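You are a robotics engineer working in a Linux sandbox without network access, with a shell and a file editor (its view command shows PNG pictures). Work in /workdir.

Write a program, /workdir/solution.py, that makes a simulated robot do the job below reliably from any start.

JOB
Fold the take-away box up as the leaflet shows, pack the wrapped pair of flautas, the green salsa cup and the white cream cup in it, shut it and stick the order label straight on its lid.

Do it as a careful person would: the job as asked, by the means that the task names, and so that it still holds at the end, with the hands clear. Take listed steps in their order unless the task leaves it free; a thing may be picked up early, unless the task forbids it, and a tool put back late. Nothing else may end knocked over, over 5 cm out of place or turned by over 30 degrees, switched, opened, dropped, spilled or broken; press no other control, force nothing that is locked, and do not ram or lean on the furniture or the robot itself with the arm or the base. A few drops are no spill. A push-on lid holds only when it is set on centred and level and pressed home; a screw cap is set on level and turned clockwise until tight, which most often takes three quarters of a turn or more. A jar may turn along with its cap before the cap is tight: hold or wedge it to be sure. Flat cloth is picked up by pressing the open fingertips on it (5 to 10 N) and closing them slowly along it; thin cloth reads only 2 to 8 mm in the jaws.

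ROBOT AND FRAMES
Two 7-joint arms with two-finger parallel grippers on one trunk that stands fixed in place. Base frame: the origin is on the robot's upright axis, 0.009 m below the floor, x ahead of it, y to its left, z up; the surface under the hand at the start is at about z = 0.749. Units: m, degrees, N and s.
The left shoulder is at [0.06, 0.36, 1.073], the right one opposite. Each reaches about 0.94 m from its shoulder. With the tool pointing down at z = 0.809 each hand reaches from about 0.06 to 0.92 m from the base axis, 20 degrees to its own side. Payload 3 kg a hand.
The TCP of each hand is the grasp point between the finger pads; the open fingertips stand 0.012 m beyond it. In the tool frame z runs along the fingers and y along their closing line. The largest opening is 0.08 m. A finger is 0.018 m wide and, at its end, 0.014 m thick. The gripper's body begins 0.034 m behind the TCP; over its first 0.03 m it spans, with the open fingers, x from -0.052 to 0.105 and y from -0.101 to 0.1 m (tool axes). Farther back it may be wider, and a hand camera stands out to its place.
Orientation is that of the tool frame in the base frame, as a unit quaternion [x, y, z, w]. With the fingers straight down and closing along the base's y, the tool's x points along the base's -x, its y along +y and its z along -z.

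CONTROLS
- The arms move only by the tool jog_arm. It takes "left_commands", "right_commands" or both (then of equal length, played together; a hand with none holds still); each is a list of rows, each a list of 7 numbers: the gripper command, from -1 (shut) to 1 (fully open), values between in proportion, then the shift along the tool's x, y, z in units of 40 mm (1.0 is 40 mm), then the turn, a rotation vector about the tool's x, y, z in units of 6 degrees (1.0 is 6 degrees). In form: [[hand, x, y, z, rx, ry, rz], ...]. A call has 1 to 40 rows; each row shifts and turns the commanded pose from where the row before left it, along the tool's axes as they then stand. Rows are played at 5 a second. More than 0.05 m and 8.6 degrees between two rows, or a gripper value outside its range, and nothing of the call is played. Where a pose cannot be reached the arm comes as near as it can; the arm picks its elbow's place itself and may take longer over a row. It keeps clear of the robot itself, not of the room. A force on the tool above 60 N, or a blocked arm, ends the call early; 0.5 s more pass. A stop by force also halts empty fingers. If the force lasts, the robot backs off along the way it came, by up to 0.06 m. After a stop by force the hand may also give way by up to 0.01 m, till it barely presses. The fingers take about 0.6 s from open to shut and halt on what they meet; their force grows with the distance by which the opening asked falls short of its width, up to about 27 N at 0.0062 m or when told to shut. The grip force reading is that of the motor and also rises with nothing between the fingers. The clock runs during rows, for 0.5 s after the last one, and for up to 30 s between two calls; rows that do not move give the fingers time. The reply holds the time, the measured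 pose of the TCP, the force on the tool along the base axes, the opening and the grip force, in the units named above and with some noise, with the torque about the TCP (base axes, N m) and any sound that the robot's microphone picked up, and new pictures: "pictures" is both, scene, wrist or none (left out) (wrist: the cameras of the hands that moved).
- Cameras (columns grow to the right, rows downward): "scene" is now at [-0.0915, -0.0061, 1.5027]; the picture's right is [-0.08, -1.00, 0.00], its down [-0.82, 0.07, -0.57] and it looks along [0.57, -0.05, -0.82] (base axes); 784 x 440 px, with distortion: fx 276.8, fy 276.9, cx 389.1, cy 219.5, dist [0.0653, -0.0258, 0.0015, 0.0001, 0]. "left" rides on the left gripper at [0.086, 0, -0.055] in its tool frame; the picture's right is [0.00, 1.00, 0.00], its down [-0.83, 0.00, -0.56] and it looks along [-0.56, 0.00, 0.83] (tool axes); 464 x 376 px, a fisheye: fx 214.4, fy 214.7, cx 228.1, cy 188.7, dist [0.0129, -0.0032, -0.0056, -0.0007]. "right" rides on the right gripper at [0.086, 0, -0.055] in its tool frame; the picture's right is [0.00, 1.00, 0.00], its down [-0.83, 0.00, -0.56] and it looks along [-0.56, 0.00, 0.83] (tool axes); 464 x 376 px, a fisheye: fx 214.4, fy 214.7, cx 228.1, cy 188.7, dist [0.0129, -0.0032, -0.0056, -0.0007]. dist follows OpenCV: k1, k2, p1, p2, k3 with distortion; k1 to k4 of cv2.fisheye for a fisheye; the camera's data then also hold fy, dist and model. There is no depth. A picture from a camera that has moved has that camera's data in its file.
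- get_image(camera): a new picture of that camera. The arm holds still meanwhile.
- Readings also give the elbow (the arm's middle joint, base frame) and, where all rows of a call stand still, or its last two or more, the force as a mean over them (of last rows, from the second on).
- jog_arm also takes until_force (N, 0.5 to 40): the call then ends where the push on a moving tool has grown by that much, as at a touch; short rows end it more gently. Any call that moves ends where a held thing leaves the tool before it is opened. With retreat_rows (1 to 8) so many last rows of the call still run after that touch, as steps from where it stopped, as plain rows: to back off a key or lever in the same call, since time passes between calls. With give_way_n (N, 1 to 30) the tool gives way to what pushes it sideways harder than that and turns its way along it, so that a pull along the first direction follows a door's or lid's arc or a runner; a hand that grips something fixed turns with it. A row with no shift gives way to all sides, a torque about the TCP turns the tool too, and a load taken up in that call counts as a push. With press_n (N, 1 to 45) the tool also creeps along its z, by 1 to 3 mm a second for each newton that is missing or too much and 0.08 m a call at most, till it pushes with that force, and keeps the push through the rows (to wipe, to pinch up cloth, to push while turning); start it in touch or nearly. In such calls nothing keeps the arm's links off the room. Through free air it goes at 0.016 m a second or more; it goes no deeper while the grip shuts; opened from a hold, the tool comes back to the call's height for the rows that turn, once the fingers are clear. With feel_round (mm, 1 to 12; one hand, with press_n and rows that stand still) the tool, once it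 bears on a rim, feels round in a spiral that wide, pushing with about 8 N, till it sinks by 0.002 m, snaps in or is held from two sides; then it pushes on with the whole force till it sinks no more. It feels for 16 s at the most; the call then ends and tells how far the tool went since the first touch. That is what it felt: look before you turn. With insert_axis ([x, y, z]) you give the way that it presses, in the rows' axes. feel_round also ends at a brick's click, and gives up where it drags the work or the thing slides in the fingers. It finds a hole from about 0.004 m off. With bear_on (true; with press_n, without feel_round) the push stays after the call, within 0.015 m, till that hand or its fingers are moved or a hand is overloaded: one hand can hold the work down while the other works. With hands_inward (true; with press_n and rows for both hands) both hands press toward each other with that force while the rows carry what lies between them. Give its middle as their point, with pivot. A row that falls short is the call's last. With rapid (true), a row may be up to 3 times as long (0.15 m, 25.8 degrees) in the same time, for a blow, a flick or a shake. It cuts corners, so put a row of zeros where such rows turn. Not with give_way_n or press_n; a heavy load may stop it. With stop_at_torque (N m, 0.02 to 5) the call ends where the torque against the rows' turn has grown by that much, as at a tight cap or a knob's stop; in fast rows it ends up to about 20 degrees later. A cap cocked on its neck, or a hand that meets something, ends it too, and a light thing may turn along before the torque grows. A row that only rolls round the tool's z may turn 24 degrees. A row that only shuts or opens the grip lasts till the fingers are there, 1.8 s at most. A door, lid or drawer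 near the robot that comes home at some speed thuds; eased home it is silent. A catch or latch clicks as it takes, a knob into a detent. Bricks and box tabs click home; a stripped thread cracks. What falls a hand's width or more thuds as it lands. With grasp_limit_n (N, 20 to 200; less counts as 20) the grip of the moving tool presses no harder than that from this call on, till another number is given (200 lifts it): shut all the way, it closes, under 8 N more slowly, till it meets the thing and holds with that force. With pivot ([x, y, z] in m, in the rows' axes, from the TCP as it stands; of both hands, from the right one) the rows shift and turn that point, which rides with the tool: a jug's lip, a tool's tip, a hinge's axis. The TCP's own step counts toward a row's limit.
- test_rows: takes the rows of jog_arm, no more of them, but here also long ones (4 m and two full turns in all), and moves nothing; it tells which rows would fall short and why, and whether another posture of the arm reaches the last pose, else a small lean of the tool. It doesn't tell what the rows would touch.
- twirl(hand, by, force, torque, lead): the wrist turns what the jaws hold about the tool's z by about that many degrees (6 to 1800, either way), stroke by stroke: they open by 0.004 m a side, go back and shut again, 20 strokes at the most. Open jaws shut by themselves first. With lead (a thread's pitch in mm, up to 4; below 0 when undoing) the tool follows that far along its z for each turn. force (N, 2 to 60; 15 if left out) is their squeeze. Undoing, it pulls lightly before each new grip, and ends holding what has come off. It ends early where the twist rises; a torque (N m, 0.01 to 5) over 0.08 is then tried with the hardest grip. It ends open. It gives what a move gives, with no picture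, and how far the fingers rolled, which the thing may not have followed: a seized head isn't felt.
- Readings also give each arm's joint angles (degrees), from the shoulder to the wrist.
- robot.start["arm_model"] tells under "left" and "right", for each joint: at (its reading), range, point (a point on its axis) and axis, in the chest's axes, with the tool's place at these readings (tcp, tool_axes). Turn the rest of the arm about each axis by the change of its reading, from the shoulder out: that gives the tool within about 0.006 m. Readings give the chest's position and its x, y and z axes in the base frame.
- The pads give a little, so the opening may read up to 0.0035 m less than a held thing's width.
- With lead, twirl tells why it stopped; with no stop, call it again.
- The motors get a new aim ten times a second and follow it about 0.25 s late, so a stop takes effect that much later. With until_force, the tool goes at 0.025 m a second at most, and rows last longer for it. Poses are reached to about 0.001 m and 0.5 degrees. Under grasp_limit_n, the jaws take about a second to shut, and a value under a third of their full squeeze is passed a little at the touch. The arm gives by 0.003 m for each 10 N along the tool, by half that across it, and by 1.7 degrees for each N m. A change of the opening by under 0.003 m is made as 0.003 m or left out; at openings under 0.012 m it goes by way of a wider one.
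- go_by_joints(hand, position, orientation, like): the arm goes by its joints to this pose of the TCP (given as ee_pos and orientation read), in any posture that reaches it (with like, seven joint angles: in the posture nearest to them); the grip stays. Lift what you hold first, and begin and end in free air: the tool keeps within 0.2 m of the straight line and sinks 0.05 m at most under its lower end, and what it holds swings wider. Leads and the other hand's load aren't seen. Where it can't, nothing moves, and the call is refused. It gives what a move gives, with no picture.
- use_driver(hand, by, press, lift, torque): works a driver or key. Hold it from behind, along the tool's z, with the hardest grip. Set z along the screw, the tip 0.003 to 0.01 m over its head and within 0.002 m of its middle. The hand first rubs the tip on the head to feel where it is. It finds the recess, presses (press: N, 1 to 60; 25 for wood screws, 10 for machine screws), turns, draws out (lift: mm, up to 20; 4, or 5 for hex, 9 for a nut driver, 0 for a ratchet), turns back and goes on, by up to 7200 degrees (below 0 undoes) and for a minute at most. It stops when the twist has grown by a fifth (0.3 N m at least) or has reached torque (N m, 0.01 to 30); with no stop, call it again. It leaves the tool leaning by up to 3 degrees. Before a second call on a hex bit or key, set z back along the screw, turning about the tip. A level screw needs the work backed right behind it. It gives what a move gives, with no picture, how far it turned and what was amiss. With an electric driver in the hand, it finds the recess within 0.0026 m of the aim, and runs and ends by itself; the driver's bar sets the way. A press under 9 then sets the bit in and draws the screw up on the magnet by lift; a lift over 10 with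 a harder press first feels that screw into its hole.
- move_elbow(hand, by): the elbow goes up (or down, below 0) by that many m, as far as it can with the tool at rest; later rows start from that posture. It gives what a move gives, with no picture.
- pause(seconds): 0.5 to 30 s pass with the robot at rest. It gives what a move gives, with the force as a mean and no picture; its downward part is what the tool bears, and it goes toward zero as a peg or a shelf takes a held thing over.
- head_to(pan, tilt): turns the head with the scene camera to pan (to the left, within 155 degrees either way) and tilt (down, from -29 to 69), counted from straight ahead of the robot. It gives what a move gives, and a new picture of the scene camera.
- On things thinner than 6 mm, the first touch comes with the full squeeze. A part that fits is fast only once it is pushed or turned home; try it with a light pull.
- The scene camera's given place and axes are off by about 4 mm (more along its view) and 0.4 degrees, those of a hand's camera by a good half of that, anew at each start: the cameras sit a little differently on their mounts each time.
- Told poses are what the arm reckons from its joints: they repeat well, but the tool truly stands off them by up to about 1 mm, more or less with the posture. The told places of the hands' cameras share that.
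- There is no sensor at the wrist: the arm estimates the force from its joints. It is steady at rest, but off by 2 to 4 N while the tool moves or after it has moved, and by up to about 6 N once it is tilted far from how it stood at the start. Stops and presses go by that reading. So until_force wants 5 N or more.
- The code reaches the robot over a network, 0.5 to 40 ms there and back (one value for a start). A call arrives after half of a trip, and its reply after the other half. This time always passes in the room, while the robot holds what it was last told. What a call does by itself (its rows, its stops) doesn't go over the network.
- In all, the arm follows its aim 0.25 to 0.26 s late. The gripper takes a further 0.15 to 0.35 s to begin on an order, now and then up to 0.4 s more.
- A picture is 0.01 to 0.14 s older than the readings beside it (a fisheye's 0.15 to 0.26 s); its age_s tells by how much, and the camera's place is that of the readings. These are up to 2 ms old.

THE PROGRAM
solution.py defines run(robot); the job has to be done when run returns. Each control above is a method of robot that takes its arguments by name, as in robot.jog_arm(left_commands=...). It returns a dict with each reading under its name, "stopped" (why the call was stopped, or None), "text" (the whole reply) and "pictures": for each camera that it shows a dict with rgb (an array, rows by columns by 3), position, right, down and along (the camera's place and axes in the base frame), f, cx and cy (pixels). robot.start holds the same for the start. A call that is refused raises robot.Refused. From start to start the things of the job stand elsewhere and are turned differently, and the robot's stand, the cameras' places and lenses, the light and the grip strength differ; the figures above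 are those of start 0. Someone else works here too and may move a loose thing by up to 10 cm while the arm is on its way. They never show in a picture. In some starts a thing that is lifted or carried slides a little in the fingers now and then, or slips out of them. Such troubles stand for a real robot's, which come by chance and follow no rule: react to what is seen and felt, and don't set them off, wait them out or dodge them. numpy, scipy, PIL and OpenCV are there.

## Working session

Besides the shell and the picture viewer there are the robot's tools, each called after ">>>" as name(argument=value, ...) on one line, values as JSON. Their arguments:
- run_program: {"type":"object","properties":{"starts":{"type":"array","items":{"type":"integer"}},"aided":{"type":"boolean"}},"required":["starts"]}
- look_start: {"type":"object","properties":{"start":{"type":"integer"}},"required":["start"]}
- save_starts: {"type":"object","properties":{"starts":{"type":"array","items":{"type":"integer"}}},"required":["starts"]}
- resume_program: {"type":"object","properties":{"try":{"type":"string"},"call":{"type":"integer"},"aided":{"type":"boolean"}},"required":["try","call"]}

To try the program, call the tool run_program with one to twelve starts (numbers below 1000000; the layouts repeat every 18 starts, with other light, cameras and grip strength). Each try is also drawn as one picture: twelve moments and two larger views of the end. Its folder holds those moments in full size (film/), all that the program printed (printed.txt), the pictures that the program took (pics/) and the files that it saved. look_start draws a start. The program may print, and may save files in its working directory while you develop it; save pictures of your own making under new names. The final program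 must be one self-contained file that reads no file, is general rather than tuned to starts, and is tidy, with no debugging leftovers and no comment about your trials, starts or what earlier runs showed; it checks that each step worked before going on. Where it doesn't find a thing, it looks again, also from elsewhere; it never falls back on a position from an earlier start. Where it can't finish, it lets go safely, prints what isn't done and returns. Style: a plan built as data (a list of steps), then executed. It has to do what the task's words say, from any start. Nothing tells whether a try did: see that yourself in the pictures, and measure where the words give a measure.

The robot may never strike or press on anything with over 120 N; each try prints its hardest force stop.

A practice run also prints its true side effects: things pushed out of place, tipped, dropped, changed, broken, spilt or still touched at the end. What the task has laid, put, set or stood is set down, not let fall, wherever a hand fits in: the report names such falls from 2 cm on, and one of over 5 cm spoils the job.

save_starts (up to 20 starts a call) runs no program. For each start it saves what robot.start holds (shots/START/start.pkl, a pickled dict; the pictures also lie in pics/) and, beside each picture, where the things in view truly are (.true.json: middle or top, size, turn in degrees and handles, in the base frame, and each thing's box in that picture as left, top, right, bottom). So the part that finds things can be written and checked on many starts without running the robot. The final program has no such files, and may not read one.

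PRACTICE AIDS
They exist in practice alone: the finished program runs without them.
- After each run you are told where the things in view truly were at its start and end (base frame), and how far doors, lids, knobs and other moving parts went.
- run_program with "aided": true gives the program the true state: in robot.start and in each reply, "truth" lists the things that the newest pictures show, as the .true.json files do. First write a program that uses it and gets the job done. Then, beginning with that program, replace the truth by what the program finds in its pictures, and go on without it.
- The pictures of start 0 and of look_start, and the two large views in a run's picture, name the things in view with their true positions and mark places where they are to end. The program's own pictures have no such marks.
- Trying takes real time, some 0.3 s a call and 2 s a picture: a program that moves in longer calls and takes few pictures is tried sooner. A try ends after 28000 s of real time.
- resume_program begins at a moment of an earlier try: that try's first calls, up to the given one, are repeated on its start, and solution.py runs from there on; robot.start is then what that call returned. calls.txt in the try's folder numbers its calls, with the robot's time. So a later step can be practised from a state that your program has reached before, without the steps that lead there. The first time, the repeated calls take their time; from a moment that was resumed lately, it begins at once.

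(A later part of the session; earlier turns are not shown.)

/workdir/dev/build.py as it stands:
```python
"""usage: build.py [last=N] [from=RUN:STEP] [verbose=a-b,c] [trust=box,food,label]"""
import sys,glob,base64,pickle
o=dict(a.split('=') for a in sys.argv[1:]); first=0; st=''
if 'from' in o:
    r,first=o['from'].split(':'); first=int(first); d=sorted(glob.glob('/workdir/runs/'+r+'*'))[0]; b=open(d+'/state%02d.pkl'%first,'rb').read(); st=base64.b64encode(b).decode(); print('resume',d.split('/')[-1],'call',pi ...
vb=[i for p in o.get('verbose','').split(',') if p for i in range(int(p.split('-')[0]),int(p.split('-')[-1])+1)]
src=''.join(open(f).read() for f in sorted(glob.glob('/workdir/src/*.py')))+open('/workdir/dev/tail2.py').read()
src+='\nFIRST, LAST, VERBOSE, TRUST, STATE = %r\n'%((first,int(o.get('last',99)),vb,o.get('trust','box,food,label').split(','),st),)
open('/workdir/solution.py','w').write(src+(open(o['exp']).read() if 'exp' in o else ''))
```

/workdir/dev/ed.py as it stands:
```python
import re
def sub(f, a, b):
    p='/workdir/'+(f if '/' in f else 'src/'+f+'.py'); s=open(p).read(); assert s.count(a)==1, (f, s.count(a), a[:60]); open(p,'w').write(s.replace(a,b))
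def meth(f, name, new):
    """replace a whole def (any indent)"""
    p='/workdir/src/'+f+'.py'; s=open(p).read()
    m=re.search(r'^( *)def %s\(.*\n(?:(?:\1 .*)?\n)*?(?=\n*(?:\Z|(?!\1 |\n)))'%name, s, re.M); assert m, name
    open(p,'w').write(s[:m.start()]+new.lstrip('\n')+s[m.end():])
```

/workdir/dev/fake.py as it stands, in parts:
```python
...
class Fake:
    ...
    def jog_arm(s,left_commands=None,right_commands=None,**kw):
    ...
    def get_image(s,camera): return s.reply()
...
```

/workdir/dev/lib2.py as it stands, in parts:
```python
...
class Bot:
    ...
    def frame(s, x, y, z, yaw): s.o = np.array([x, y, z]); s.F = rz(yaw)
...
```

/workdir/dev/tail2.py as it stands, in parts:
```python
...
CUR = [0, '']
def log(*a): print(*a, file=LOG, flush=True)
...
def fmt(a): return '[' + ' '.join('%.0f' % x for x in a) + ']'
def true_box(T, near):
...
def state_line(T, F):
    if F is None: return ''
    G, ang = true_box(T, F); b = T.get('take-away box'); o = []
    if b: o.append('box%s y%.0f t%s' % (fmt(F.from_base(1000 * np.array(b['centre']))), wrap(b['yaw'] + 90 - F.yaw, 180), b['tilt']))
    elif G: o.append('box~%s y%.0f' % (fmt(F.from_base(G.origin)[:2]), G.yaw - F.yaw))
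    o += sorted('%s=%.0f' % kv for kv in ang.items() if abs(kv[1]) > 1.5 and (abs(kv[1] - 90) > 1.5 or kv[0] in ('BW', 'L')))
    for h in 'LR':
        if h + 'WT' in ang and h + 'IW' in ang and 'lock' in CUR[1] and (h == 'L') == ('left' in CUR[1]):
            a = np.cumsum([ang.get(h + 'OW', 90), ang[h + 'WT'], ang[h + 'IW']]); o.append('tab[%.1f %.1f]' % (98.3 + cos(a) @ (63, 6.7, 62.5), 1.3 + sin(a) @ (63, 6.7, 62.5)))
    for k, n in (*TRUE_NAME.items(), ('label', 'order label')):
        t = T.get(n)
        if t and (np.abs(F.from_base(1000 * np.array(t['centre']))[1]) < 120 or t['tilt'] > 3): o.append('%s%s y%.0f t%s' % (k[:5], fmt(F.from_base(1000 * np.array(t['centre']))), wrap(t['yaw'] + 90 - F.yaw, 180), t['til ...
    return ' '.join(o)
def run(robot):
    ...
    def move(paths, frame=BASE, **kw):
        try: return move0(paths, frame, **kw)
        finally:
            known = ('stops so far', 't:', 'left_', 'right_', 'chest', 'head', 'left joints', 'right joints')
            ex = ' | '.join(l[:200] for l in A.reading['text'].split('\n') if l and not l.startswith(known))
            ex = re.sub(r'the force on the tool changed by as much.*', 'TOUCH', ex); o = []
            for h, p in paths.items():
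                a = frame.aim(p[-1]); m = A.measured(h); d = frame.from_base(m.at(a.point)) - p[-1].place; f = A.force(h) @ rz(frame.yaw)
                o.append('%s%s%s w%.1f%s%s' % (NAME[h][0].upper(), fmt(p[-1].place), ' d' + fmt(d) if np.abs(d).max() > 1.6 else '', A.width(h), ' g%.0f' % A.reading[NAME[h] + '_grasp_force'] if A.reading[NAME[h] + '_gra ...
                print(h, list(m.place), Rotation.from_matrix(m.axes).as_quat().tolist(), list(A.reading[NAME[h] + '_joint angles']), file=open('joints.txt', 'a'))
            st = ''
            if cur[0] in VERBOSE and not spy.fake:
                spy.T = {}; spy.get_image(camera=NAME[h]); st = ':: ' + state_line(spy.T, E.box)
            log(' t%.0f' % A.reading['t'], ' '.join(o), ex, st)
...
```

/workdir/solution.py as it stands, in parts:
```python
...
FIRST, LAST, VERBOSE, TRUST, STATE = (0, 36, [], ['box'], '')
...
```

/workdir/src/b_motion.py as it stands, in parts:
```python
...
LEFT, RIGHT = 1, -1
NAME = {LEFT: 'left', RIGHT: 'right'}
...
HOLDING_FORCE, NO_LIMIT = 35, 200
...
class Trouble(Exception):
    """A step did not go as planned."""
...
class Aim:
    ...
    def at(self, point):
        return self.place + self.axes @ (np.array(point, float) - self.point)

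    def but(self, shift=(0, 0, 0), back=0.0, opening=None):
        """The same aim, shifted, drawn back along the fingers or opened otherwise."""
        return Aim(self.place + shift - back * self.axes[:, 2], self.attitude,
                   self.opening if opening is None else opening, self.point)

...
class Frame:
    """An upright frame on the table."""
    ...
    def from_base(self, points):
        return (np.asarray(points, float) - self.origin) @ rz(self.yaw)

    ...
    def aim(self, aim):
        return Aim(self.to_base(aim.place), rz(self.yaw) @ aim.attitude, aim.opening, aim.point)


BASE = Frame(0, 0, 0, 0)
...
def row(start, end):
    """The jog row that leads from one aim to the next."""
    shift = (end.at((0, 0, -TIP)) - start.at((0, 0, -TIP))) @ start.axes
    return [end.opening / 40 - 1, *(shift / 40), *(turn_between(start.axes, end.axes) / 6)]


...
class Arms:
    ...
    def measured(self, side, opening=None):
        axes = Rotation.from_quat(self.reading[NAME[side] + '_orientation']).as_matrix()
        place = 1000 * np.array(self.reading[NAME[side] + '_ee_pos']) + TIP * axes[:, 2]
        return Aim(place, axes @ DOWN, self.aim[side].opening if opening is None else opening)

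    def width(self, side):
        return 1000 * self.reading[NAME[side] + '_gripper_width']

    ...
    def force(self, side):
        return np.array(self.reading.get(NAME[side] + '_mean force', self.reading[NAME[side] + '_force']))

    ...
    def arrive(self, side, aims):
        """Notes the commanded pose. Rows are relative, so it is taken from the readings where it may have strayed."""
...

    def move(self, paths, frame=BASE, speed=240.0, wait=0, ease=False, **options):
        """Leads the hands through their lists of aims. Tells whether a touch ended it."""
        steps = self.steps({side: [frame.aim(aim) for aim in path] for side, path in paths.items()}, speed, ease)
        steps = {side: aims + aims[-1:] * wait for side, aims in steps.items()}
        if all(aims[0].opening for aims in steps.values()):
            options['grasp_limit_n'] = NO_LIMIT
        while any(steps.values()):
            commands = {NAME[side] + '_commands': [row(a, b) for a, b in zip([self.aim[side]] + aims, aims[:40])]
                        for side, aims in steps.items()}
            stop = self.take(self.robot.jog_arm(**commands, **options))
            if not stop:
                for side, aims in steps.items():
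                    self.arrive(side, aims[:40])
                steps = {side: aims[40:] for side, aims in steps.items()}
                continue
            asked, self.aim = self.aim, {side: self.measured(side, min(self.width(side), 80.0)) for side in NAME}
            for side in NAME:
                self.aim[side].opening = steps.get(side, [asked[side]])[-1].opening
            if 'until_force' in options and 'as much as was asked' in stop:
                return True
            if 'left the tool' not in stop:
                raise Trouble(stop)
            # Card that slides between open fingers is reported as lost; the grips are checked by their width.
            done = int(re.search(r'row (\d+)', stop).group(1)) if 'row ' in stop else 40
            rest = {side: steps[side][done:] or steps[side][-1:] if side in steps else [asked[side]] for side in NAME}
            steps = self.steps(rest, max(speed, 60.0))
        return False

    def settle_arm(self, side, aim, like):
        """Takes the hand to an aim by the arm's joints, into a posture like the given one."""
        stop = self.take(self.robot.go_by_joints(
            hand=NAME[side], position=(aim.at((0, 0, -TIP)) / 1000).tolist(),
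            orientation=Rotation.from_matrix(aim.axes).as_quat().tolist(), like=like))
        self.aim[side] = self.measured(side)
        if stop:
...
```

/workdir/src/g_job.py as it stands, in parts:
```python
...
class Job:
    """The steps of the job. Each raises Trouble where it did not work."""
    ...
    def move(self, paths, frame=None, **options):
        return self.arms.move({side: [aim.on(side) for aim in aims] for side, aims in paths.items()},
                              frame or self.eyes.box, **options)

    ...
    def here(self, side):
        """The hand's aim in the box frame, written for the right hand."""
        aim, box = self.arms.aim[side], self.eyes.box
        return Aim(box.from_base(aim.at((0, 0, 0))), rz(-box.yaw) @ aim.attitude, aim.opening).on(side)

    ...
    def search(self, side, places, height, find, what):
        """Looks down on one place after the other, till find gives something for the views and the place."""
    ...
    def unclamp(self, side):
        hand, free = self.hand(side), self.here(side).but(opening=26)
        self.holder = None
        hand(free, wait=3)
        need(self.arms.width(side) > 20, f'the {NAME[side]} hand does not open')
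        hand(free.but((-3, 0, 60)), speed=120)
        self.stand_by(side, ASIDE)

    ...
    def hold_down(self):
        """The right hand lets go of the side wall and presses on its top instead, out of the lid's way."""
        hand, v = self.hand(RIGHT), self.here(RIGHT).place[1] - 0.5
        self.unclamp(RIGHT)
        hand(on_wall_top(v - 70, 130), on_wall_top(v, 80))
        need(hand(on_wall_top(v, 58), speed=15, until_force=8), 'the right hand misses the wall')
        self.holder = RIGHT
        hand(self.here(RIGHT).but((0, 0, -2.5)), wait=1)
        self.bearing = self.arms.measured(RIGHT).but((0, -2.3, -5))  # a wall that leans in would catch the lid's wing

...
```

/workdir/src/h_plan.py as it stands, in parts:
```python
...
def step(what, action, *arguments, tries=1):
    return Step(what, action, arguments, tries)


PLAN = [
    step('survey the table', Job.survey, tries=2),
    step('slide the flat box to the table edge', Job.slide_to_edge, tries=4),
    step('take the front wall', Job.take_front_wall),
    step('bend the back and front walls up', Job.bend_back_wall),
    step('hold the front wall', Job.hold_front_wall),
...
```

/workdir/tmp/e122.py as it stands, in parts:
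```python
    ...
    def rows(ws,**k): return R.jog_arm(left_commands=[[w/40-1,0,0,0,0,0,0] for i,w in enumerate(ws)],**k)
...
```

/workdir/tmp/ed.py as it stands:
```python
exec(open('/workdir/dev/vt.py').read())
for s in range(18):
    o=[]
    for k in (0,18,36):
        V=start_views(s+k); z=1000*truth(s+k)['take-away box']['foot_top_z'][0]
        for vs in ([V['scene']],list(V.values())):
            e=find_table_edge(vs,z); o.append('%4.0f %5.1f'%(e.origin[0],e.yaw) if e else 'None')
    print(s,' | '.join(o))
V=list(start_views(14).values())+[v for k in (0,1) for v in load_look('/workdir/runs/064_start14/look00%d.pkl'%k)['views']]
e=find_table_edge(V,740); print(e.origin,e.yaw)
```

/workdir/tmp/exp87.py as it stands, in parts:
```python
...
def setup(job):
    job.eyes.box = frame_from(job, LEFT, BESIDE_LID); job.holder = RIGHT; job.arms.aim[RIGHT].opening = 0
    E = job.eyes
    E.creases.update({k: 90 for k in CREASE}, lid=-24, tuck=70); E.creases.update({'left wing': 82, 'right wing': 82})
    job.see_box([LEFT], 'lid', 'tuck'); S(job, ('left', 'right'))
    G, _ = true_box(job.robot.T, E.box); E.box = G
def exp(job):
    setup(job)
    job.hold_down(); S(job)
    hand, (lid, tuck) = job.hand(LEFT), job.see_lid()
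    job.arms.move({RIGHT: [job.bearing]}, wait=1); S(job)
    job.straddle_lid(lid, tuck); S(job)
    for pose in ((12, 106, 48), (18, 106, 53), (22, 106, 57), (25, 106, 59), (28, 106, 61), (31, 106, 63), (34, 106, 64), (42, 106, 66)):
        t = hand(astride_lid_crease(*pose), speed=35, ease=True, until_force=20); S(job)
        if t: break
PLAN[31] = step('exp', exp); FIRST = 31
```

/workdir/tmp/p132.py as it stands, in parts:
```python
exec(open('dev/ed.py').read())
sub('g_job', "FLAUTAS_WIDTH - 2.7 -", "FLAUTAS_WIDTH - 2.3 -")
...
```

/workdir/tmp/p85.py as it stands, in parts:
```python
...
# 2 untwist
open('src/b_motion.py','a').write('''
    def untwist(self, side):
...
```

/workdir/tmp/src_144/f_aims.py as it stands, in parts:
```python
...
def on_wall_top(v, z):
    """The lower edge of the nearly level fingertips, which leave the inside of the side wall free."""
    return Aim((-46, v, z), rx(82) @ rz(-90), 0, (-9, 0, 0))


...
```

```bash
cd /workdir
python - <<'E'
exec(open('dev/ed.py').read())
meth('b_motion','move','''    def move(self, paths, frame=BASE, speed=240.0, wait=0, ease=False, **options):
        """Leads the hands through their lists of aims. Tells whether a touch ended it.

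        After a jolt the hands go on once, slowly and feeling for an obstacle. They also go on where a thing is reported
        as lost, which card that slides between open fingers is too: the grips are checked by their width.
        """
        steps = self.steps({side: [frame.aim(aim) for aim in path] for side, path in paths.items()}, speed, ease)
        steps = {side: aims + aims[-1:] * wait for side, aims in steps.items()}
        seeks_touch, jolted = 'until_force' in options, False
        if all(aims[0].opening for aims in steps.values()):
            options['grasp_limit_n'] = NO_LIMIT
        while any(steps.values()):
            commands = {NAME[side] + '_commands': [row(a, b) for a, b in zip([self.aim[side]] + aims, aims[:40])]
                        for side, aims in steps.items()}
            stop = self.take(self.robot.jog_arm(**commands, **options))
            if not stop:
                for side, aims in steps.items():
                    self.arrive(side, aims[:40])
                steps = {side: aims[40:] for side, aims in steps.items()}
                continue
            asked, self.aim = self.aim, {side: self.measured(side, min(self.width(side), 80.0)) for side in NAME}
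            for side in NAME:
                self.aim[side].opening = steps.get(side, [asked[side]])[-1].opening
            if seeks_touch and 'as much as was asked' in stop:
                return True
            if 'passed its limit' in stop and not (jolted or seeks_touch):
                jolted, options['until_force'] = True, 40
            elif 'left the tool' not in stop:
                raise Trouble(stop)
            done = int(re.search(r'row (\\d+)', stop).group(1)) if 'row ' in stop else 40
            rest = {side: steps[side][done:] or steps[side][-1:] if side in steps else [asked[side]] for side in NAME}
            steps = self.steps(rest, 25.0 if jolted else max(speed, 60.0))
        return False
''')
t=open('tmp/exp87.py').read()
t=t[:t.index('def exp')]+'''def exp(job):
    setup(job)
    job.eyes.label = Frame(495, -491, 811, -12)
    r = job.robot.r; n = [0]
    def jog(**kw):
        n[0] += 1; rows = [k for k in kw if k.endswith('commands')]
        if n[0] % 7 == 3 and len(kw[rows[0]]) > 3 and 'until_force' not in kw:
            o = dict(r.jog_arm(**{**kw, **{k: kw[k][:2] for k in rows}})); log('FAKE STOP')
            o['stopped'] = 'stopped in row 2 (left hand): the force on the tool passed its limit at 60 N'; return o
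        return r.jog_arm(**kw)
    def arm(job): job.robot.jog_arm = jog
    PLAN2.append(arm)
PLAN2 = []
old = Job.take_label
def take(job): PLAN2[0](job); old(job)
PLAN[30] = step('exp', exp); FIRST = 30; PLAN[34] = step('take the label', take, tries=2)
'''
open('tmp/exp87c.py','w').write(t)
t=open('tmp/exp87.py').read()
open('tmp/exp88.py','w').write(t[:t.index('def exp')]+"PLAN[30] = step('exp', setup); FIRST = 30\n")
E
python dev/build.py verbose=32 trust=box exp=tmp/exp87c.py
```

```text
(no output)
```

>>> resume_program(try="144_start87", call=389, aided=true)

```text
start 87: the program ran to its end; ended at 729 s after 134 calls; force stops 0; side effects: none; picture: runs/150_start87/film.png
truly, at the start (base frame, m): take-away box middle [0.488, -0.171, 0.737], turned -62.0 degrees; wrapped pair of flautas middle [0.589, 0.214, 0.757], turned 85.0 degrees; take-away box inside top [0.492, -0.169, 0.739], turned -62.0 degrees; green salsa cup middle [0.679, 0.163, 0.756], turned 85.0 degrees; white cream cup middle [0.686, 0.249, 0.756], turned 85.0 degrees; order label middle [0.495, -0.491, 0.811], turned -102.0 degrees; take-away box right wall top middle [0.566, -0.316, 0.737], turned to 0.0 degrees (shut 90.0, open 0.0); take-away box right outer wall middle [0.55, -0.285, 0.737], turned to 0.0 degrees (shut 90.0, open 0.0); take-away box right inner wall middle [0.583, -0.346, 0.737], turned to 0.0 degrees (shut 90.0, open 0.0); take-away box right front ear middle [0.466, -0.322, 0.737], turned to -0.0 degrees (shut 90.0, open 0.0); pink prep board middle [0.643, 0.209, 0.74], turned 85.0 degrees; label feeder middle [0.52, -0.497, 0.773], turned -102.0 degrees; take-away box right back ear middle [0.627, -0.235, 0.737], turned to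 0.0 degrees (shut 90.0, open 0.0); take-away box front wall middle [0.407, -0.215, 0.737], turned to 0.0 degrees (shut 90.0, open 0.0); take-away box left lid wing middle [0.599, 0.014, 0.737], turned to 0.0 degrees (shut 90.0, open 0.0); take-away box left back ear middle [0.511, -0.02, 0.737], turned to 0.0 degrees (shut 90.0, open 0.0)
truly, at the end (base frame, m): order label middle [0.449, -0.052, 0.8], turned -89.0 degrees; take-away box right wall top middle [0.451, -0.113, 0.8], turned to 88.0 degrees (shut 90.0, open 0.0); take-away box lid middle [0.45, -0.018, 0.798], turned to 91.5 degrees (shut 90.0, open 0.0); take-away box left wall top middle [0.448, 0.077, 0.8], turned to 88.8 degrees (shut 90.0, open 0.0); take-away box back wall middle [0.51, -0.017, 0.769], turned to 90.7 degrees (shut 90.0, open 0.0); take-away box right outer wall middle [0.451, -0.117, 0.769], turned to 89.6 degrees (shut 90.0, open 0.0); take-away box right lid wing middle [0.451, -0.105, 0.775], turned to 89.1 degrees (shut 90.0, open 0.0); take-away box right inner wall middle [0.451, -0.109, 0.77], turned to 91.3 degrees (shut 90.0, open 0.0); take-away box left inner wall middle [0.448, 0.073, 0.769], turned to 90.6 degrees (shut 90.0, open 0.0); take-away box left outer wall middle [0.448, 0.081, 0.769], turned to 89.6 degrees (shut 90.0, open 0.0); take-away box tuck flap middle [0.391, -0.019, 0.768], turned to 88.1 degrees (shut 90.0, open 0.0); take-away box front wall middle [0.387, -0.019, 0.769], turned to 89.4 degrees (shut 90.0, open 0.0); pink prep board middle [0.644, 0.209, 0.74], turned 85.0 degrees; label feeder middle [0.52, -0.497, 0.773], turned -102.0 degrees
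truly, parts that move: take-away box right wall top turns from 90 (shut) to 0 (open) degrees: 0 at the start, 0 to 88 on the way, 88 at the end; take-away box right outer wall turns from 90 (shut) to 0 (open) degrees: 0 at the start, 0 to 90.3 on the way, 89.6 at the end; take-away box right inner wall turns from 90 (shut) to 0 (open) degrees: 0 at the start, 0 to 95.3 on the way, 91.3 at the end; take-away box right front ear turns from 90 (shut) to 0 (open) degrees: -0 at the start, -0 to 89.9 on the way, 89.8 at the end; take-away box right back ear turns from 90 (shut) to 0 (open) degrees: 0 at the start, 0 to 0 on the way, 0 at the end; take-away box front wall turns from 90 (shut) to 0 (open) degrees: 0 at the start, 0 to 89.6 on the way, 89.4 at the end; take-away box left lid wing turns from 90 (shut) to 0 (open) degrees: 0 at the start, 0 to 89.1 on the way, 89.1 at the end; take-away box left back ear turns from 90 (shut) to 0 (open) degrees: 0 at the start, 0 to 0 on the way, 0 at the end
```

```bash
cd /workdir && cat runs/150*/log.txt | sed 's/flaut.*//; s/ [LR]IW=[0-9]*//g' | cut -c1-170 | awk '/== 31/{p=1} /== 33/{p=0} p||/FAKE|TROUBLE|END|==/'; python dev/build.py last=33 verbose=32 trust=box exp=tmp/exp88.py
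```

```text
== 30 exp @0
== 31 hold the box down @4
 t566 R[-41 -96 33] w26.5  
 t567 R[-44 -96 93] w26.5  
 t569 R[-20 -205 170] w79.9  
   by joints right [12 -10 3 158 46 35 -24] None
 t574 R[-46 -96 80] w0.0  
 t576 R[-46 -96 58] d[1 0 9] w0.0 stopped in row 7 (right hand): TOUCH 
 t577 R[-45 -95 73] d[1 0 2] w0.0 F[-0 -1 10]  
== 32 shut the lid @11
 t578 L[70 150 215] w80.0  :: box[0 0 2] y0 t0 BW=91 L=-27 LLW=81 RLW=81 RWT=85 TF=70 
   look 1 left right box[0 0 2] y0 t0 BW=91 L=-27 LLW=81 LWT=81 RLW=81 RWT=85 TF=70 
   box [453 -20 0] moved 2 err [ 1.2 -0.9  0.2] L -28/-27 TF 67/70
 t582 R[407 -116 806] d[-0 0 3] w0.0 F[-1 -1 12]  :: box[-1 2 2] y-0 t0 BW=91 L=-27 LLW=81 LWT=81 RLW=81 RWT=85 TF=70 
 t584 L[98 -45 255] w62.0  :: box[-1 2 2] y-0 t0 BW=91 L=-27 LLW=81 RLW=81 RWT=85 TF=70 
 t586 L[51 -45 176] w62.0  :: box[-1 2 2] y-0 t0 BW=91 L=-20 LLW=81 LWT=81 RLW=81 RWT=85 TF=117 
 t588 L[68 -45 160] w39.4  :: box[-1 2 2] y-0 t0 BW=91 L=-3 LLW=81 LWT=81 RLW=81 RWT=85 TF=116 
 t590 L[68 -45 150] w47.5  :: box[-1 2 2] y-0 t0 BW=91 LLW=81 LWT=81 RLW=81 RWT=85 TF=115 
 t594 L[19 -45 97] w61.5  :: box[-3 3 2] y-0 t0 BW=90 L=54 LLW=88 RLW=88 RWT=88 TF=123 
 t596 L[12 -45 84] d[1 -0 3] w61.8 g2 F[0 4 7]  :: box[-3 3 2] y-0 t0 BW=90 L=65 LLW=88 RLW=88 RWT=88 TF=121 
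 t598 L[10 -45 79] d[3 0 0] w80.0  :: box[-4 3 2] y1 t0 BW=91 L=74 RWT=88 TF=102 
 t600 L[7 -45 65] d[3 -0 5] w79.5 F[-0 2 13]  :: box[-5 3 2] y1 t0 BW=91 L=91 RWT=88 TF=88 
 t601 L[7 -45 105] w80.0  :: box[-5 3 2] y1 t0 BW=91 L=91 RWT=88 
 t604 L[70 150 215] d[-0 -2 -2] w80.0  :: box[-5 3 2] y1 t0 BW=91 L=91 RWT=88 
   look 2 left right box[-5 3 2] y1 t0 BW=91 L=91 RWT=88 
   box [449 -18 1] moved 5 err [ 0.8 -0.9 -0.5] L 93/91 TF 101/89
 t610 R[-20 -205 170] w80.0  :: box[-1 1 2] y0 t0 BW=91 L=91 RWT=88 
== 33 check the lid @43
== 34 take the label @47
== 35 lay the label @53
FAKE STOP
FAKE STOP
== 36 press the label @58
FAKE STOP
FAKE STOP
FAKE STOP
FAKE STOP
FAKE STOP
== 37 check the lid @63
END box[0 0 2] y0 t0 BW=91 L=92 RWT=88 TF=88 
```

>>> resume_program(try="144_start88", call=390, aided=true)

```text
start 88: the program ran to its end; ended at 619 s after 49 calls; force stops 0; side effects: none; picture: runs/151_start88/film.png
truly, at the start (base frame, m): take-away box middle [0.429, -0.102, 0.738], turned -96.0 degrees; wrapped pair of flautas middle [0.469, 0.309, 0.757], turned -12.0 degrees; take-away box inside top [0.433, -0.103, 0.739], turned -96.0 degrees; green salsa cup middle [0.41, 0.23, 0.758], turned -12.0 degrees; white cream cup middle [0.49, 0.213, 0.758], turned -12.0 degrees; order label middle [0.426, -0.557, 0.811], turned -72.0 degrees; take-away box right lid wing middle [0.602, -0.232, 0.738], turned to 0.0 degrees (shut 90.0, open 0.0); pink prep board middle [0.458, 0.258, 0.74], turned -12.0 degrees; take-away box right back ear middle [0.507, -0.234, 0.738], turned to 0.0 degrees (shut 90.0, open 0.0); take-away box left inner wall middle [0.451, 0.096, 0.738], turned to 0.0 degrees (shut 90.0, open 0.0); take-away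 box lid middle [0.613, -0.122, 0.738], turned to -0.0 degrees (shut 90.0, open 0.0); take-away box tuck flap middle [0.7, -0.132, 0.738], turned to -0.0 degrees (shut 90.0, open 0.0); take-away box left wall top middle [0.447, 0.062, 0.738], turned to 0.0 degrees (shut 90.0, open 0.0); take-away box back wall middle [0.522, -0.112, 0.738], turned to -0.0 degrees (shut 90.0, open 0.0); take-away box right wall top middle [0.412, -0.266, 0.738], turned to 0.0 degrees (shut 90.0, open 0.0); take-away box left outer wall middle [0.443, 0.027, 0.738], turned to 0.0 degrees (shut 90.0, open 0.0)
truly, at the end (base frame, m): order label middle [0.426, -0.557, 0.811], turned -72.0 degrees; take-away box right wall top middle [0.449, -0.112, 0.801], turned to 90.9 degrees (shut 90.0, open 0.0); take-away box lid middle [0.446, -0.017, 0.801], turned to 88.8 degrees (shut 90.0, open 0.0); take-away box left wall top middle [0.444, 0.078, 0.801], turned to 90.8 degrees (shut 90.0, open 0.0); take-away box back wall middle [0.507, -0.015, 0.769], turned to 91.2 degrees (shut 90.0, open 0.0); take-away box right outer wall middle [0.449, -0.115, 0.77], turned to 89.6 degrees (shut 90.0, open 0.0); take-away box right lid wing middle [0.448, -0.104, 0.777], turned to 89.0 degrees (shut 90.0, open 0.0); take-away box right inner wall middle [0.449, -0.108, 0.77], turned to 88.4 degrees (shut 90.0, open 0.0); take-away box left inner wall middle [0.444, 0.074, 0.77], turned to 88.5 degrees (shut 90.0, open 0.0); take-away box left outer wall middle [0.444, 0.082, 0.77], turned to 89.6 degrees (shut 90.0, open 0.0); take-away box tuck flap middle [0.387, -0.018, 0.773], turned to 90.8 degrees (shut 90.0, open 0.0); take-away box front wall middle [0.384, -0.018, 0.769], turned to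 89.2 degrees (shut 90.0, open 0.0); pink prep board middle [0.458, 0.258, 0.74], turned -12.0 degrees; label feeder middle [0.451, -0.549, 0.774], turned -72.0 degrees; box leaflet middle [0.892, -0.056, 0.869], turned -93.0 degrees; striped tortilla cloth middle [0.695, 0.37, 0.754], its own corners [[0.8, 0.332, 0.74], [0.75, 0.413, 0.743], [0.646, 0.344, 0.744], [0.732, 0.366, 0.759]], 19% lying open
truly, parts that move: take-away box right lid wing turns from 90 (shut) to 0 (open) degrees: 0 at the start, 0 to 143.4 on the way, 89 at the end; take-away box right back ear turns from 90 (shut) to 0 (open) degrees: 0 at the start, 0 to 132 on the way, 89.6 at the end; take-away box left inner wall turns from 90 (shut) to 0 (open) degrees: 0 at the start, -4.7 to 109.1 on the way, 88.5 at the end; take-away box lid turns from 90 (shut) to 0 (open) degrees: -0 at the start, -99.5 to 88.8 on the way, 88.8 at the end; take-away box tuck flap turns from 90 (shut) to 0 (open) degrees: -0 at the start, -0 to 124.6 on the way, 90.8 at the end; take-away box left wall top turns from 90 (shut) to 0 (open) degrees: 0 at the start, 0 to 99.1 on the way, 90.8 at the end; take-away box back wall turns from 90 (shut) to 0 (open) degrees: -0 at the start, -0 to 134.9 on the way, 91.2 at the end; take-away box right wall top turns from 90 (shut) to 0 (open) degrees: 0 at the start, 0 to 99.5 on the way, 90.9 at the end
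```

```bash
cd /workdir && cat runs/151*/log.txt | sed 's/flaut.*//; s/ [LR]IW=[0-9]*//g' | cut -c1-170 | awk '/== 31/{p=1} /== 33/{p=0} p||/FAKE|TROUBLE|END|==/'
```

```text
== 30 exp @0
== 31 hold the box down @4
 t570 R[-39 -96 32] w26.5  
 t571 R[-42 -96 92] w26.5  
 t572 R[-20 -205 170] w79.6  
   by joints right [13 -11 2 158 46 35 -24] None
 t578 R[-46 -96 80] w0.0  
 t580 R[-46 -96 58] d[-0 -1 7] w0.0 stopped in row 8 (right hand): TOUCH 
 t581 R[-46 -96 72] d[0 0 2] w0.0 F[0 -1 8]  
== 32 shut the lid @11
 t582 L[70 150 215] w79.9  :: box[0 0 1] y0 t0 BW=90 LLW=81 RLW=80 RWT=84 TF=70 
   look 1 left right box[0 0 1] y0 t0 BW=90 LLW=81 RLW=80 RWT=84 TF=70 
   box [451 -21 0] moved 4 err [ 2.1 -2.7  0.2] L -25/nan TF 66/70
 t585 R[403 -116 806] d[0 0 3] w0.0 F[-1 1 13]  :: box[0 0 1] y0 t0 BW=90 LLW=81 RLW=80 RWT=84 TF=70 
 t586 L[95 -45 256] w61.9  :: box[0 0 1] y0 t0 BW=90 L=-27 RLW=80 RWT=84 TF=70 
 t589 L[48 -45 176] d[-0 0 2] w61.9  :: box[0 0 1] y0 t0 BW=90 L=-20 LLW=81 RLW=80 RWT=84 TF=114 
 t592 L[68 -45 160] w39.6 g3  :: box[0 0 1] y0 t0 BW=90 L=-4 LLW=81 RLW=80 RWT=84 TF=112 
 t594 L[68 -45 150] w47.8  :: box[0 0 1] y0 t0 BW=91 LLW=81 RLW=80 RWT=84 TF=111 
 t599 L[19 -45 97] w60.8  :: box[-1 0 1] y0 t0 BW=91 L=52 RLW=88 TF=122 
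 t601 L[12 -45 84] d[1 0 3] w62.9 g3 F[-0 2 7]  :: box[-1 0 1] y0 t0 BW=91 L=64 TF=117 
 t603 L[10 -45 79] d[4 1 2] w80.0 g2 F[7 0 2]  :: box[-2 1 1] y1 t0 BW=91 L=70 TF=103 
 t605 L[7 -45 65] d[4 1 5] w79.2 F[1 6 11]  :: box[-3 1 1] y1 t0 BW=91 L=89 
 t606 L[7 -45 105] w79.4  :: box[-3 1 1] y1 t0 BW=91 L=89 
 t608 L[70 150 215] w79.4  :: box[-3 1 1] y1 t0 BW=91 L=89 
   look 2 left right box[-3 1 1] y1 t0 BW=91 L=89 
   box [448 -18 2] moved 3 err [ 1.5 -1.   0.6] L 89/89 TF 100/91
 t614 R[-20 -205 170] w80.0  :: box[0 0 1] y0 t0 BW=94 
== 33 check the lid @44
END box[1 1 1] y-0 t0 BW=91 L=89 
```

```bash
cd /workdir && python - <<'E'
t=open('tmp/exp87.py').read()
t=t[:t.index('def exp')]+'''def exp(job):
    setup(job); A = job.arms
    hand, v0 = job.hand(RIGHT), job.here(RIGHT).place[1]
    log('SCAN v0', v0, job.eyes.box.from_base(A.measured(RIGHT).place))
    job.unclamp(RIGHT)
    hand(on_wall_top(v0 - 70, 130), on_wall_top(v0, 80))
    def R():
        spy = job.robot; spy.T = {}; spy.get_image(camera='right'); G, ang = true_box(spy.T, job.eyes.box)
        p = job.eyes.box.from_base(A.measured(RIGHT).at((-9, 0, 0)))
        return 'v%.1f z%.1f F%s box%.0f ROW %.1f WT %.1f |' % (p[1] - v0, p[2], fmt(A.force(RIGHT)), job.eyes.box.from_base(G.origin)[1], ang['ROW'], ang['RWT'])
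    for dv in (7, 5, 3.5, 2, 0.5, -1, -2.5):
        hand(on_wall_top(v0 + dv, 72), speed=40)
        hand(on_wall_top(v0 + dv, 61), speed=15, wait=2); a = R()
        hand(on_wall_top(v0 + dv - 1.5, 61), speed=15, wait=2); b = R()
        job.hand(LEFT)(job.here(LEFT).but((0, 0, 3)), wait=5)
        log('SCAN', dv, a, b, R())
        hand(on_wall_top(v0 + dv, 72), speed=40)
PLAN[31] = step('exp', exp); FIRST = 31
'''
open('tmp/exp87d.py','w').write(t)
E
python dev/build.py last=31 trust=box exp=tmp/exp87d.py
```

```text
(no output)
```

>>> resume_program(try="144_start87", call=389, aided=true)

```text
start 87: the program ran to its end; ended at 618 s after 65 calls; force stops 0; side effects: none; picture: runs/152_start87/film.png
truly, at the start (base frame, m): take-away box middle [0.488, -0.171, 0.737], turned -62.0 degrees; wrapped pair of flautas middle [0.589, 0.214, 0.757], turned 85.0 degrees; take-away box inside top [0.492, -0.169, 0.739], turned -62.0 degrees; green salsa cup middle [0.679, 0.163, 0.756], turned 85.0 degrees; white cream cup middle [0.686, 0.249, 0.756], turned 85.0 degrees; order label middle [0.495, -0.491, 0.811], turned -102.0 degrees; take-away box right wall top middle [0.566, -0.316, 0.737], turned to 0.0 degrees (shut 90.0, open 0.0); take-away box right outer wall middle [0.55, -0.285, 0.737], turned to 0.0 degrees (shut 90.0, open 0.0); take-away box right inner wall middle [0.583, -0.346, 0.737], turned to 0.0 degrees (shut 90.0, open 0.0); take-away box right front ear middle [0.466, -0.322, 0.737], turned to -0.0 degrees (shut 90.0, open 0.0); pink prep board middle [0.643, 0.209, 0.74], turned 85.0 degrees; label feeder middle [0.52, -0.497, 0.773], turned -102.0 degrees; take-away box right back ear middle [0.627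, -0.235, 0.737], turned to 0.0 degrees (shut 90.0, open 0.0); take-away box front wall middle [0.407, -0.215, 0.737], turned to 0.0 degrees (shut 90.0, open 0.0); take-away box left lid wing middle [0.599, 0.014, 0.737], turned to 0.0 degrees (shut 90.0, open 0.0); take-away box left back ear middle [0.511, -0.02, 0.737], turned to 0.0 degrees (shut 90.0, open 0.0)
truly, at the end (base frame, m): take-away box middle [0.451, -0.021, 0.737], turned -90.0 degrees; wrapped pair of flautas middle [0.484, -0.022, 0.752], turned 91.0 degrees; take-away box inside top [0.455, -0.021, 0.739], turned -90.0 degrees; green salsa cup middle [0.429, -0.08, 0.751], turned 146.0 degrees; white cream cup middle [0.429, 0.011, 0.751], turned 118.0 degrees; order label middle [0.495, -0.491, 0.811], turned -102.0 degrees; take-away box right wall top middle [0.452, -0.116, 0.8], turned to 94.0 degrees (shut 90.0, open 0.0); take-away box right outer wall middle [0.452, -0.12, 0.769], turned to 89.6 degrees (shut 90.0, open 0.0); take-away box right inner wall middle [0.452, -0.113, 0.769], turned to 85.4 degrees (shut 90.0, open 0.0); take-away box front wall middle [0.389, -0.022, 0.769], turned to 89.6 degrees (shut 90.0, open 0.0); take-away box right lid wing middle [0.519, -0.112, 0.865], turned to 80.5 degrees (shut 90.0, open 0.0); take-away box left lid wing middle [0.518, 0.07, 0.865], turned to 81.2 degrees (shut 90.0, open 0.0); take-away box back wall middle [0.512, -0.021, 0.769], turned to 90.6 degrees (shut 90.0, open 0.0); take-away box tuck flap middle [0.547, -0.021, 0.928], turned to 69.4 degrees (shut 90.0, open 0.0); take-away box lid middle [0.539, -0.021, 0.854], turned to -27.4 degrees (shut 90.0, open 0.0); take-away box left wall top middle [0.45, 0.074, 0.801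], turned to 80.8 degrees (shut 90.0, open 0.0)
truly, parts that move: take-away box right wall top turns from 90 (shut) to 0 (open) degrees: 0 at the start, 0 to 94.9 on the way, 94 at the end; take-away box right outer wall turns from 90 (shut) to 0 (open) degrees: 0 at the start, 0 to 90.4 on the way, 89.6 at the end; take-away box right inner wall turns from 90 (shut) to 0 (open) degrees: 0 at the start, 0 to 95.3 on the way, 85.4 at the end; take-away box right front ear turns from 90 (shut) to 0 (open) degrees: -0 at the start, -0 to 89.9 on the way, 89.9 at the end; take-away box right back ear turns from 90 (shut) to 0 (open) degrees: 0 at the start, 0 to 0 on the way, 0 at the end; take-away box front wall turns from 90 (shut) to 0 (open) degrees: 0 at the start, 0 to 89.6 on the way, 89.6 at the end; take-away box left lid wing turns from 90 (shut) to 0 (open) degrees: 0 at the start, 0 to 81.3 on the way, 81.2 at the end; take-away box left back ear turns from 90 (shut) to 0 (open) degrees: 0 at the start, 0 to 0 on the way, 0 at the end
```

```bash
cd /workdir && grep SCAN runs/152*/log.txt
```

```text
SCAN v0 -95.55207704131296 [-40.6 -95.6  33.1]
SCAN 7 v7.6 z65.2 F[-4 0 20] box0 ROW 90.3 WT 94.0 | v7.1 z65.2 F[-3 1 19] box0 ROW 89.6 WT 94.8 | v7.1 z65.2 F[-3 1 19] box0 ROW 89.6 WT 94.8 |
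SCAN 5 v5.8 z65.4 F[-2 0 20] box0 ROW 90.4 WT 94.1 | v4.9 z65.5 F[-3 2 20] box0 ROW 89.6 WT 94.8 | v4.9 z65.5 F[-3 2 20] box0 ROW 89.6 WT 94.8 |
SCAN 3.5 v4.1 z65.6 F[-5 1 18] box-1 ROW 89.9 WT 94.6 | v3.7 z65.6 F[-3 2 18] box-1 ROW 89.6 WT 94.8 | v3.7 z65.6 F[-3 3 18] box-1 ROW 89.6 WT 94.8 |
SCAN 2 v3.5 z65.6 F[-3 2 19] box-1 ROW 89.6 WT 94.9 | v3.4 z65.6 F[-3 6 19] box-1 ROW 89.6 WT 94.9 | v3.4 z65.7 F[-3 6 20] box-1 ROW 89.6 WT 94.9 |
SCAN 0.5 v2.1 z65.7 F[-1 3 19] box-1 ROW 89.6 WT 94.9 | v2.1 z65.8 F[0 6 20] box-1 ROW 89.6 WT 94.9 | v2.1 z65.8 F[-0 6 20] box-1 ROW 89.6 WT 94.9 |
SCAN -1 v0.3 z66.0 F[-2 1 18] box-2 ROW 89.7 WT 94.0 | v0.1 z66.0 F[-1 2 18] box-2 ROW 89.6 WT 94.0 | v0.1 z66.0 F[-1 2 19] box-2 ROW 89.6 WT 94.0 |
SCAN -2.5 v-1.2 z66.0 F[-0 1 18] box-2 ROW 89.6 WT 94.0 | v-1.2 z65.9 F[-2 3 18] box-2 ROW 89.6 WT 94.0 | v-1.3 z65.9 F[-2 3 18] box-2 ROW 89.6 WT 94.0 |
```

```bash
cd /workdir
python - <<'E'
exec(open('dev/ed.py').read())
sub('g_job',"self.here(RIGHT).place[1] - 0.5\n","self.here(RIGHT).place[1] + 1.2\n")
sub('g_job',"(0, -2.3, -5)","(0, -2, -5)")
s=open('dev/tail2.py').read()
s=s.replace("    for h in 'LR':\n        if h + 'WT'","    if 'shut' in CUR[1]: o.append('ROW=%.1f' % ang.get('ROW', 0))\n    for h in 'LR':\n        if h + 'WT'")
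s=s.replace("st = ':: ' + state_line(spy.T, E.box)","'shut' in CUR[1] and spy.get_image(camera='right'); st = ':: ' + ('FR' + fmt(A.force(RIGHT)) + ' ') * ('shut' in CUR[1]) + state_line(spy.T, E.box)")
open('dev/tail2.py','w').write(s)
E
python dev/build.py last=32 verbose=32 trust=box exp=tmp/exp88.py
```

```text
(no output)
```

>>> resume_program(try="144_start87", call=389, aided=true)

```text
start 87: the program ran to its end; ended at 610 s after 56 calls; force stops 0; side effects: none; picture: runs/153_start87/film.png
truly, at the start (base frame, m): take-away box middle [0.488, -0.171, 0.737], turned -62.0 degrees; wrapped pair of flautas middle [0.589, 0.214, 0.757], turned 85.0 degrees; take-away box inside top [0.492, -0.169, 0.739], turned -62.0 degrees; green salsa cup middle [0.679, 0.163, 0.756], turned 85.0 degrees; white cream cup middle [0.686, 0.249, 0.756], turned 85.0 degrees; order label middle [0.495, -0.491, 0.811], turned -102.0 degrees; take-away box right wall top middle [0.566, -0.316, 0.737], turned to 0.0 degrees (shut 90.0, open 0.0); take-away box right outer wall middle [0.55, -0.285, 0.737], turned to 0.0 degrees (shut 90.0, open 0.0); take-away box right inner wall middle [0.583, -0.346, 0.737], turned to 0.0 degrees (shut 90.0, open 0.0); take-away box right front ear middle [0.466, -0.322, 0.737], turned to -0.0 degrees (shut 90.0, open 0.0); pink prep board middle [0.643, 0.209, 0.74], turned 85.0 degrees; label feeder middle [0.52, -0.497, 0.773], turned -102.0 degrees; take-away box right back ear middle [0.627, -0.235, 0.737], turned to 0.0 degrees (shut 90.0, open 0.0); take-away box front wall middle [0.407, -0.215, 0.737], turned to 0.0 degrees (shut 90.0, open 0.0); take-away box left lid wing middle [0.599, 0.014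, 0.737], turned to 0.0 degrees (shut 90.0, open 0.0); take-away box left back ear middle [0.511, -0.02, 0.737], turned to 0.0 degrees (shut 90.0, open 0.0)
truly, at the end (base frame, m): order label middle [0.495, -0.491, 0.811], turned -102.0 degrees; take-away box right wall top middle [0.451, -0.114, 0.8], turned to 94.7 degrees (shut 90.0, open 0.0); take-away box left wall top middle [0.45, 0.076, 0.8], turned to 88.8 degrees (shut 90.0, open 0.0); take-away box right outer wall middle [0.451, -0.118, 0.769], turned to 89.6 degrees (shut 90.0, open 0.0); take-away box right lid wing middle [0.452, -0.107, 0.775], turned to 88.0 degrees (shut 90.0, open 0.0); take-away box right inner wall middle [0.451, -0.111, 0.769], turned to 85.6 degrees (shut 90.0, open 0.0); take-away box left lid wing middle [0.45, 0.068, 0.775], turned to 89.1 degrees (shut 90.0, open 0.0); take-away box left outer wall middle [0.45, 0.08, 0.769], turned to 89.6 degrees (shut 90.0, open 0.0); take-away box left inner wall middle [0.45, 0.072, 0.769], turned to 90.6 degrees (shut 90.0, open 0.0); take-away box lid middle [0.451, -0.019, 0.798], turned to 91.1 degrees (shut 90.0, open 0.0); take-away box back wall middle [0.511, -0.019, 0.769], turned to 91.1 degrees (shut 90.0, open 0.0); take-away box front wall middle [0.389, -0.019, 0.769], turned to 89.3 degrees (shut 90.0, open 0.0); pink prep board middle [0.644, 0.209, 0.74], turned 85.0 degrees; label feeder middle [0.52, -0.497, 0.773], turned -102.0 degrees; striped tortilla cloth middle [0.781, 0.395, 0.754], its own corners [[0.882, 0.348, 0.74], [0.839, 0.433, 0.743], [0.73, 0.373, 0.743], [0.817, 0.387, 0.758]], 19% lying open
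truly, parts that move: take-away box right wall top turns from 90 (shut) to 0 (open) degrees: 0 at the start, 0 to 94.7 on the way, 94.7 at the end; take-away box right outer wall turns from 90 (shut) to 0 (open) degrees: 0 at the start, 0 to 90.4 on the way, 89.6 at the end; take-away box right inner wall turns from 90 (shut) to 0 (open) degrees: 0 at the start, 0 to 95.3 on the way, 85.6 at the end; take-away box right front ear turns from 90 (shut) to 0 (open) degrees: -0 at the start, -0 to 89.6 on the way, 89.6 at the end; take-away box right back ear turns from 90 (shut) to 0 (open) degrees: 0 at the start, 0 to 0 on the way, 0 at the end; take-away box front wall turns from 90 (shut) to 0 (open) degrees: 0 at the start, 0 to 89.6 on the way, 89.3 at the end; take-away box left lid wing turns from 90 (shut) to 0 (open) degrees: 0 at the start, 0 to 89.1 on the way, 89.1 at the end; take-away box left back ear turns from 90 (shut) to 0 (open) degrees: 0 at the start, 0 to 0 on the way, 0 at the end
```

>>> resume_program(try="144_start88", call=390, aided=true)

```text
start 88: the program ran to its end; ended at 644 s after 109 calls; force stops 0; side effects: none; picture: runs/154_start88/film.png
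truly, at the start (base frame, m): take-away box middle [0.429, -0.102, 0.738], turned -96.0 degrees; wrapped pair of flautas middle [0.469, 0.309, 0.757], turned -12.0 degrees; take-away box inside top [0.433, -0.103, 0.739], turned -96.0 degrees; green salsa cup middle [0.41, 0.23, 0.758], turned -12.0 degrees; white cream cup middle [0.49, 0.213, 0.758], turned -12.0 degrees; order label middle [0.426, -0.557, 0.811], turned -72.0 degrees; take-away box right lid wing middle [0.602, -0.232, 0.738], turned to 0.0 degrees (shut 90.0, open 0.0); pink prep board middle [0.458, 0.258, 0.74], turned -12.0 degrees; take-away box right back ear middle [0.507, -0.234, 0.738], turned to 0.0 degrees (shut 90.0, open 0.0); take-away box left inner wall middle [0.451, 0.096, 0.738], turned to 0.0 degrees (shut 90.0, open 0.0); take-away box lid middle [0.613, -0.122, 0.738], turned to -0.0 degrees (shut 90.0, open 0.0); take-away box tuck flap middle [0.7, -0.132, 0.738], turned to -0.0 degrees (shut 90.0, open 0.0); take-away box left wall top middle [0.447, 0.062, 0.738], turned to 0.0 degrees (shut 90.0, open 0.0); take-away box back wall middle [0.522, -0.112, 0.738], turned to -0.0 degrees (shut 90.0, open 0.0); take-away box right wall top middle [0.412, -0.266, 0.738], turned to 0.0 degrees (shut 90.0, open 0.0); take-away box left outer wall middle [0.443, 0.027, 0.738], turned to 0.0 degrees (shut 90.0, open 0.0)
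truly, at the end (base frame, m): take-away box middle [0.433, -0.016, 0.738], turned -90.0 degrees; wrapped pair of flautas middle [0.455, -0.017, 0.752], turned -92.0 degrees; take-away box inside top [0.437, -0.016, 0.739], turned -90.0 degrees; green salsa cup middle [0.402, -0.071, 0.753], turned 15.0 degrees; white cream cup middle [0.402, 0.018, 0.753], turned 19.0 degrees; order label middle [0.426, -0.557, 0.811], turned -72.0 degrees; take-away box tuck flap middle [0.451, -0.016, 0.924], turned to 72.7 degrees (shut 90.0, open 0.0); take-away box right lid wing middle [0.464, -0.11, 0.858], turned to 73.3 degrees (shut 90.0, open 0.0); take-away box lid middle [0.486, -0.016, 0.86], turned to 7.4 degrees (shut 90.0, open 0.0); take-away box right wall top middle [0.433, -0.112, 0.801], turned to 93.9 degrees (shut 90.0, open 0.0); take-away box right outer wall middle [0.433, -0.115, 0.77], turned to 89.6 degrees (shut 90.0, open 0.0); take-away box right inner wall middle [0.433, -0.108, 0.769], turned to 85.5 degrees (shut 90.0, open 0.0); take-away box left lid wing middle [0.463, 0.074, 0.858], turned to 81.1 degrees (shut 90.0, open 0.0); take-away box back wall middle [0.495, -0.016, 0.769], turned to 90.4 degrees (shut 90.0, open 0.0); take-away box front wall middle [0.372, -0.016, 0.769], turned to 89.6 degrees (shut 90.0, open 0.0); take-away box left wall top middle [0.433, 0.079, 0.801], turned to 90.0 degrees (shut 90.0, open 0.0)
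truly, parts that move: take-away box right lid wing turns from 90 (shut) to 0 (open) degrees: 0 at the start, 0 to 80 on the way, 73.3 at the end; take-away box right back ear turns from 90 (shut) to 0 (open) degrees: 0 at the start, 0 to 0 on the way, 0 at the end; take-away box left inner wall turns from 90 (shut) to 0 (open) degrees: 0 at the start, 0 to 89.4 on the way, 89.4 at the end; take-away box lid turns from 90 (shut) to 0 (open) degrees: -0 at the start, -27.1 to 23.2 on the way, 7.4 at the end; take-away box tuck flap turns from 90 (shut) to 0 (open) degrees: -0 at the start, -0 to 131.3 on the way, 72.7 at the end; take-away box left wall top turns from 90 (shut) to 0 (open) degrees: 0 at the start, 0 to 90.2 on the way, 90 at the end; take-away box back wall turns from 90 (shut) to 0 (open) degrees: -0 at the start, -0 to 91.2 on the way, 90.4 at the end; take-away box right wall top turns from 90 (shut) to 0 (open) degrees: 0 at the start, 0 to 94.4 on the way, 93.9 at the end
Trying to shut the lid: the wings do not go in
Trying to shut the lid: the wings do not go in
Trying to shut the lid: the wings do not go in
```

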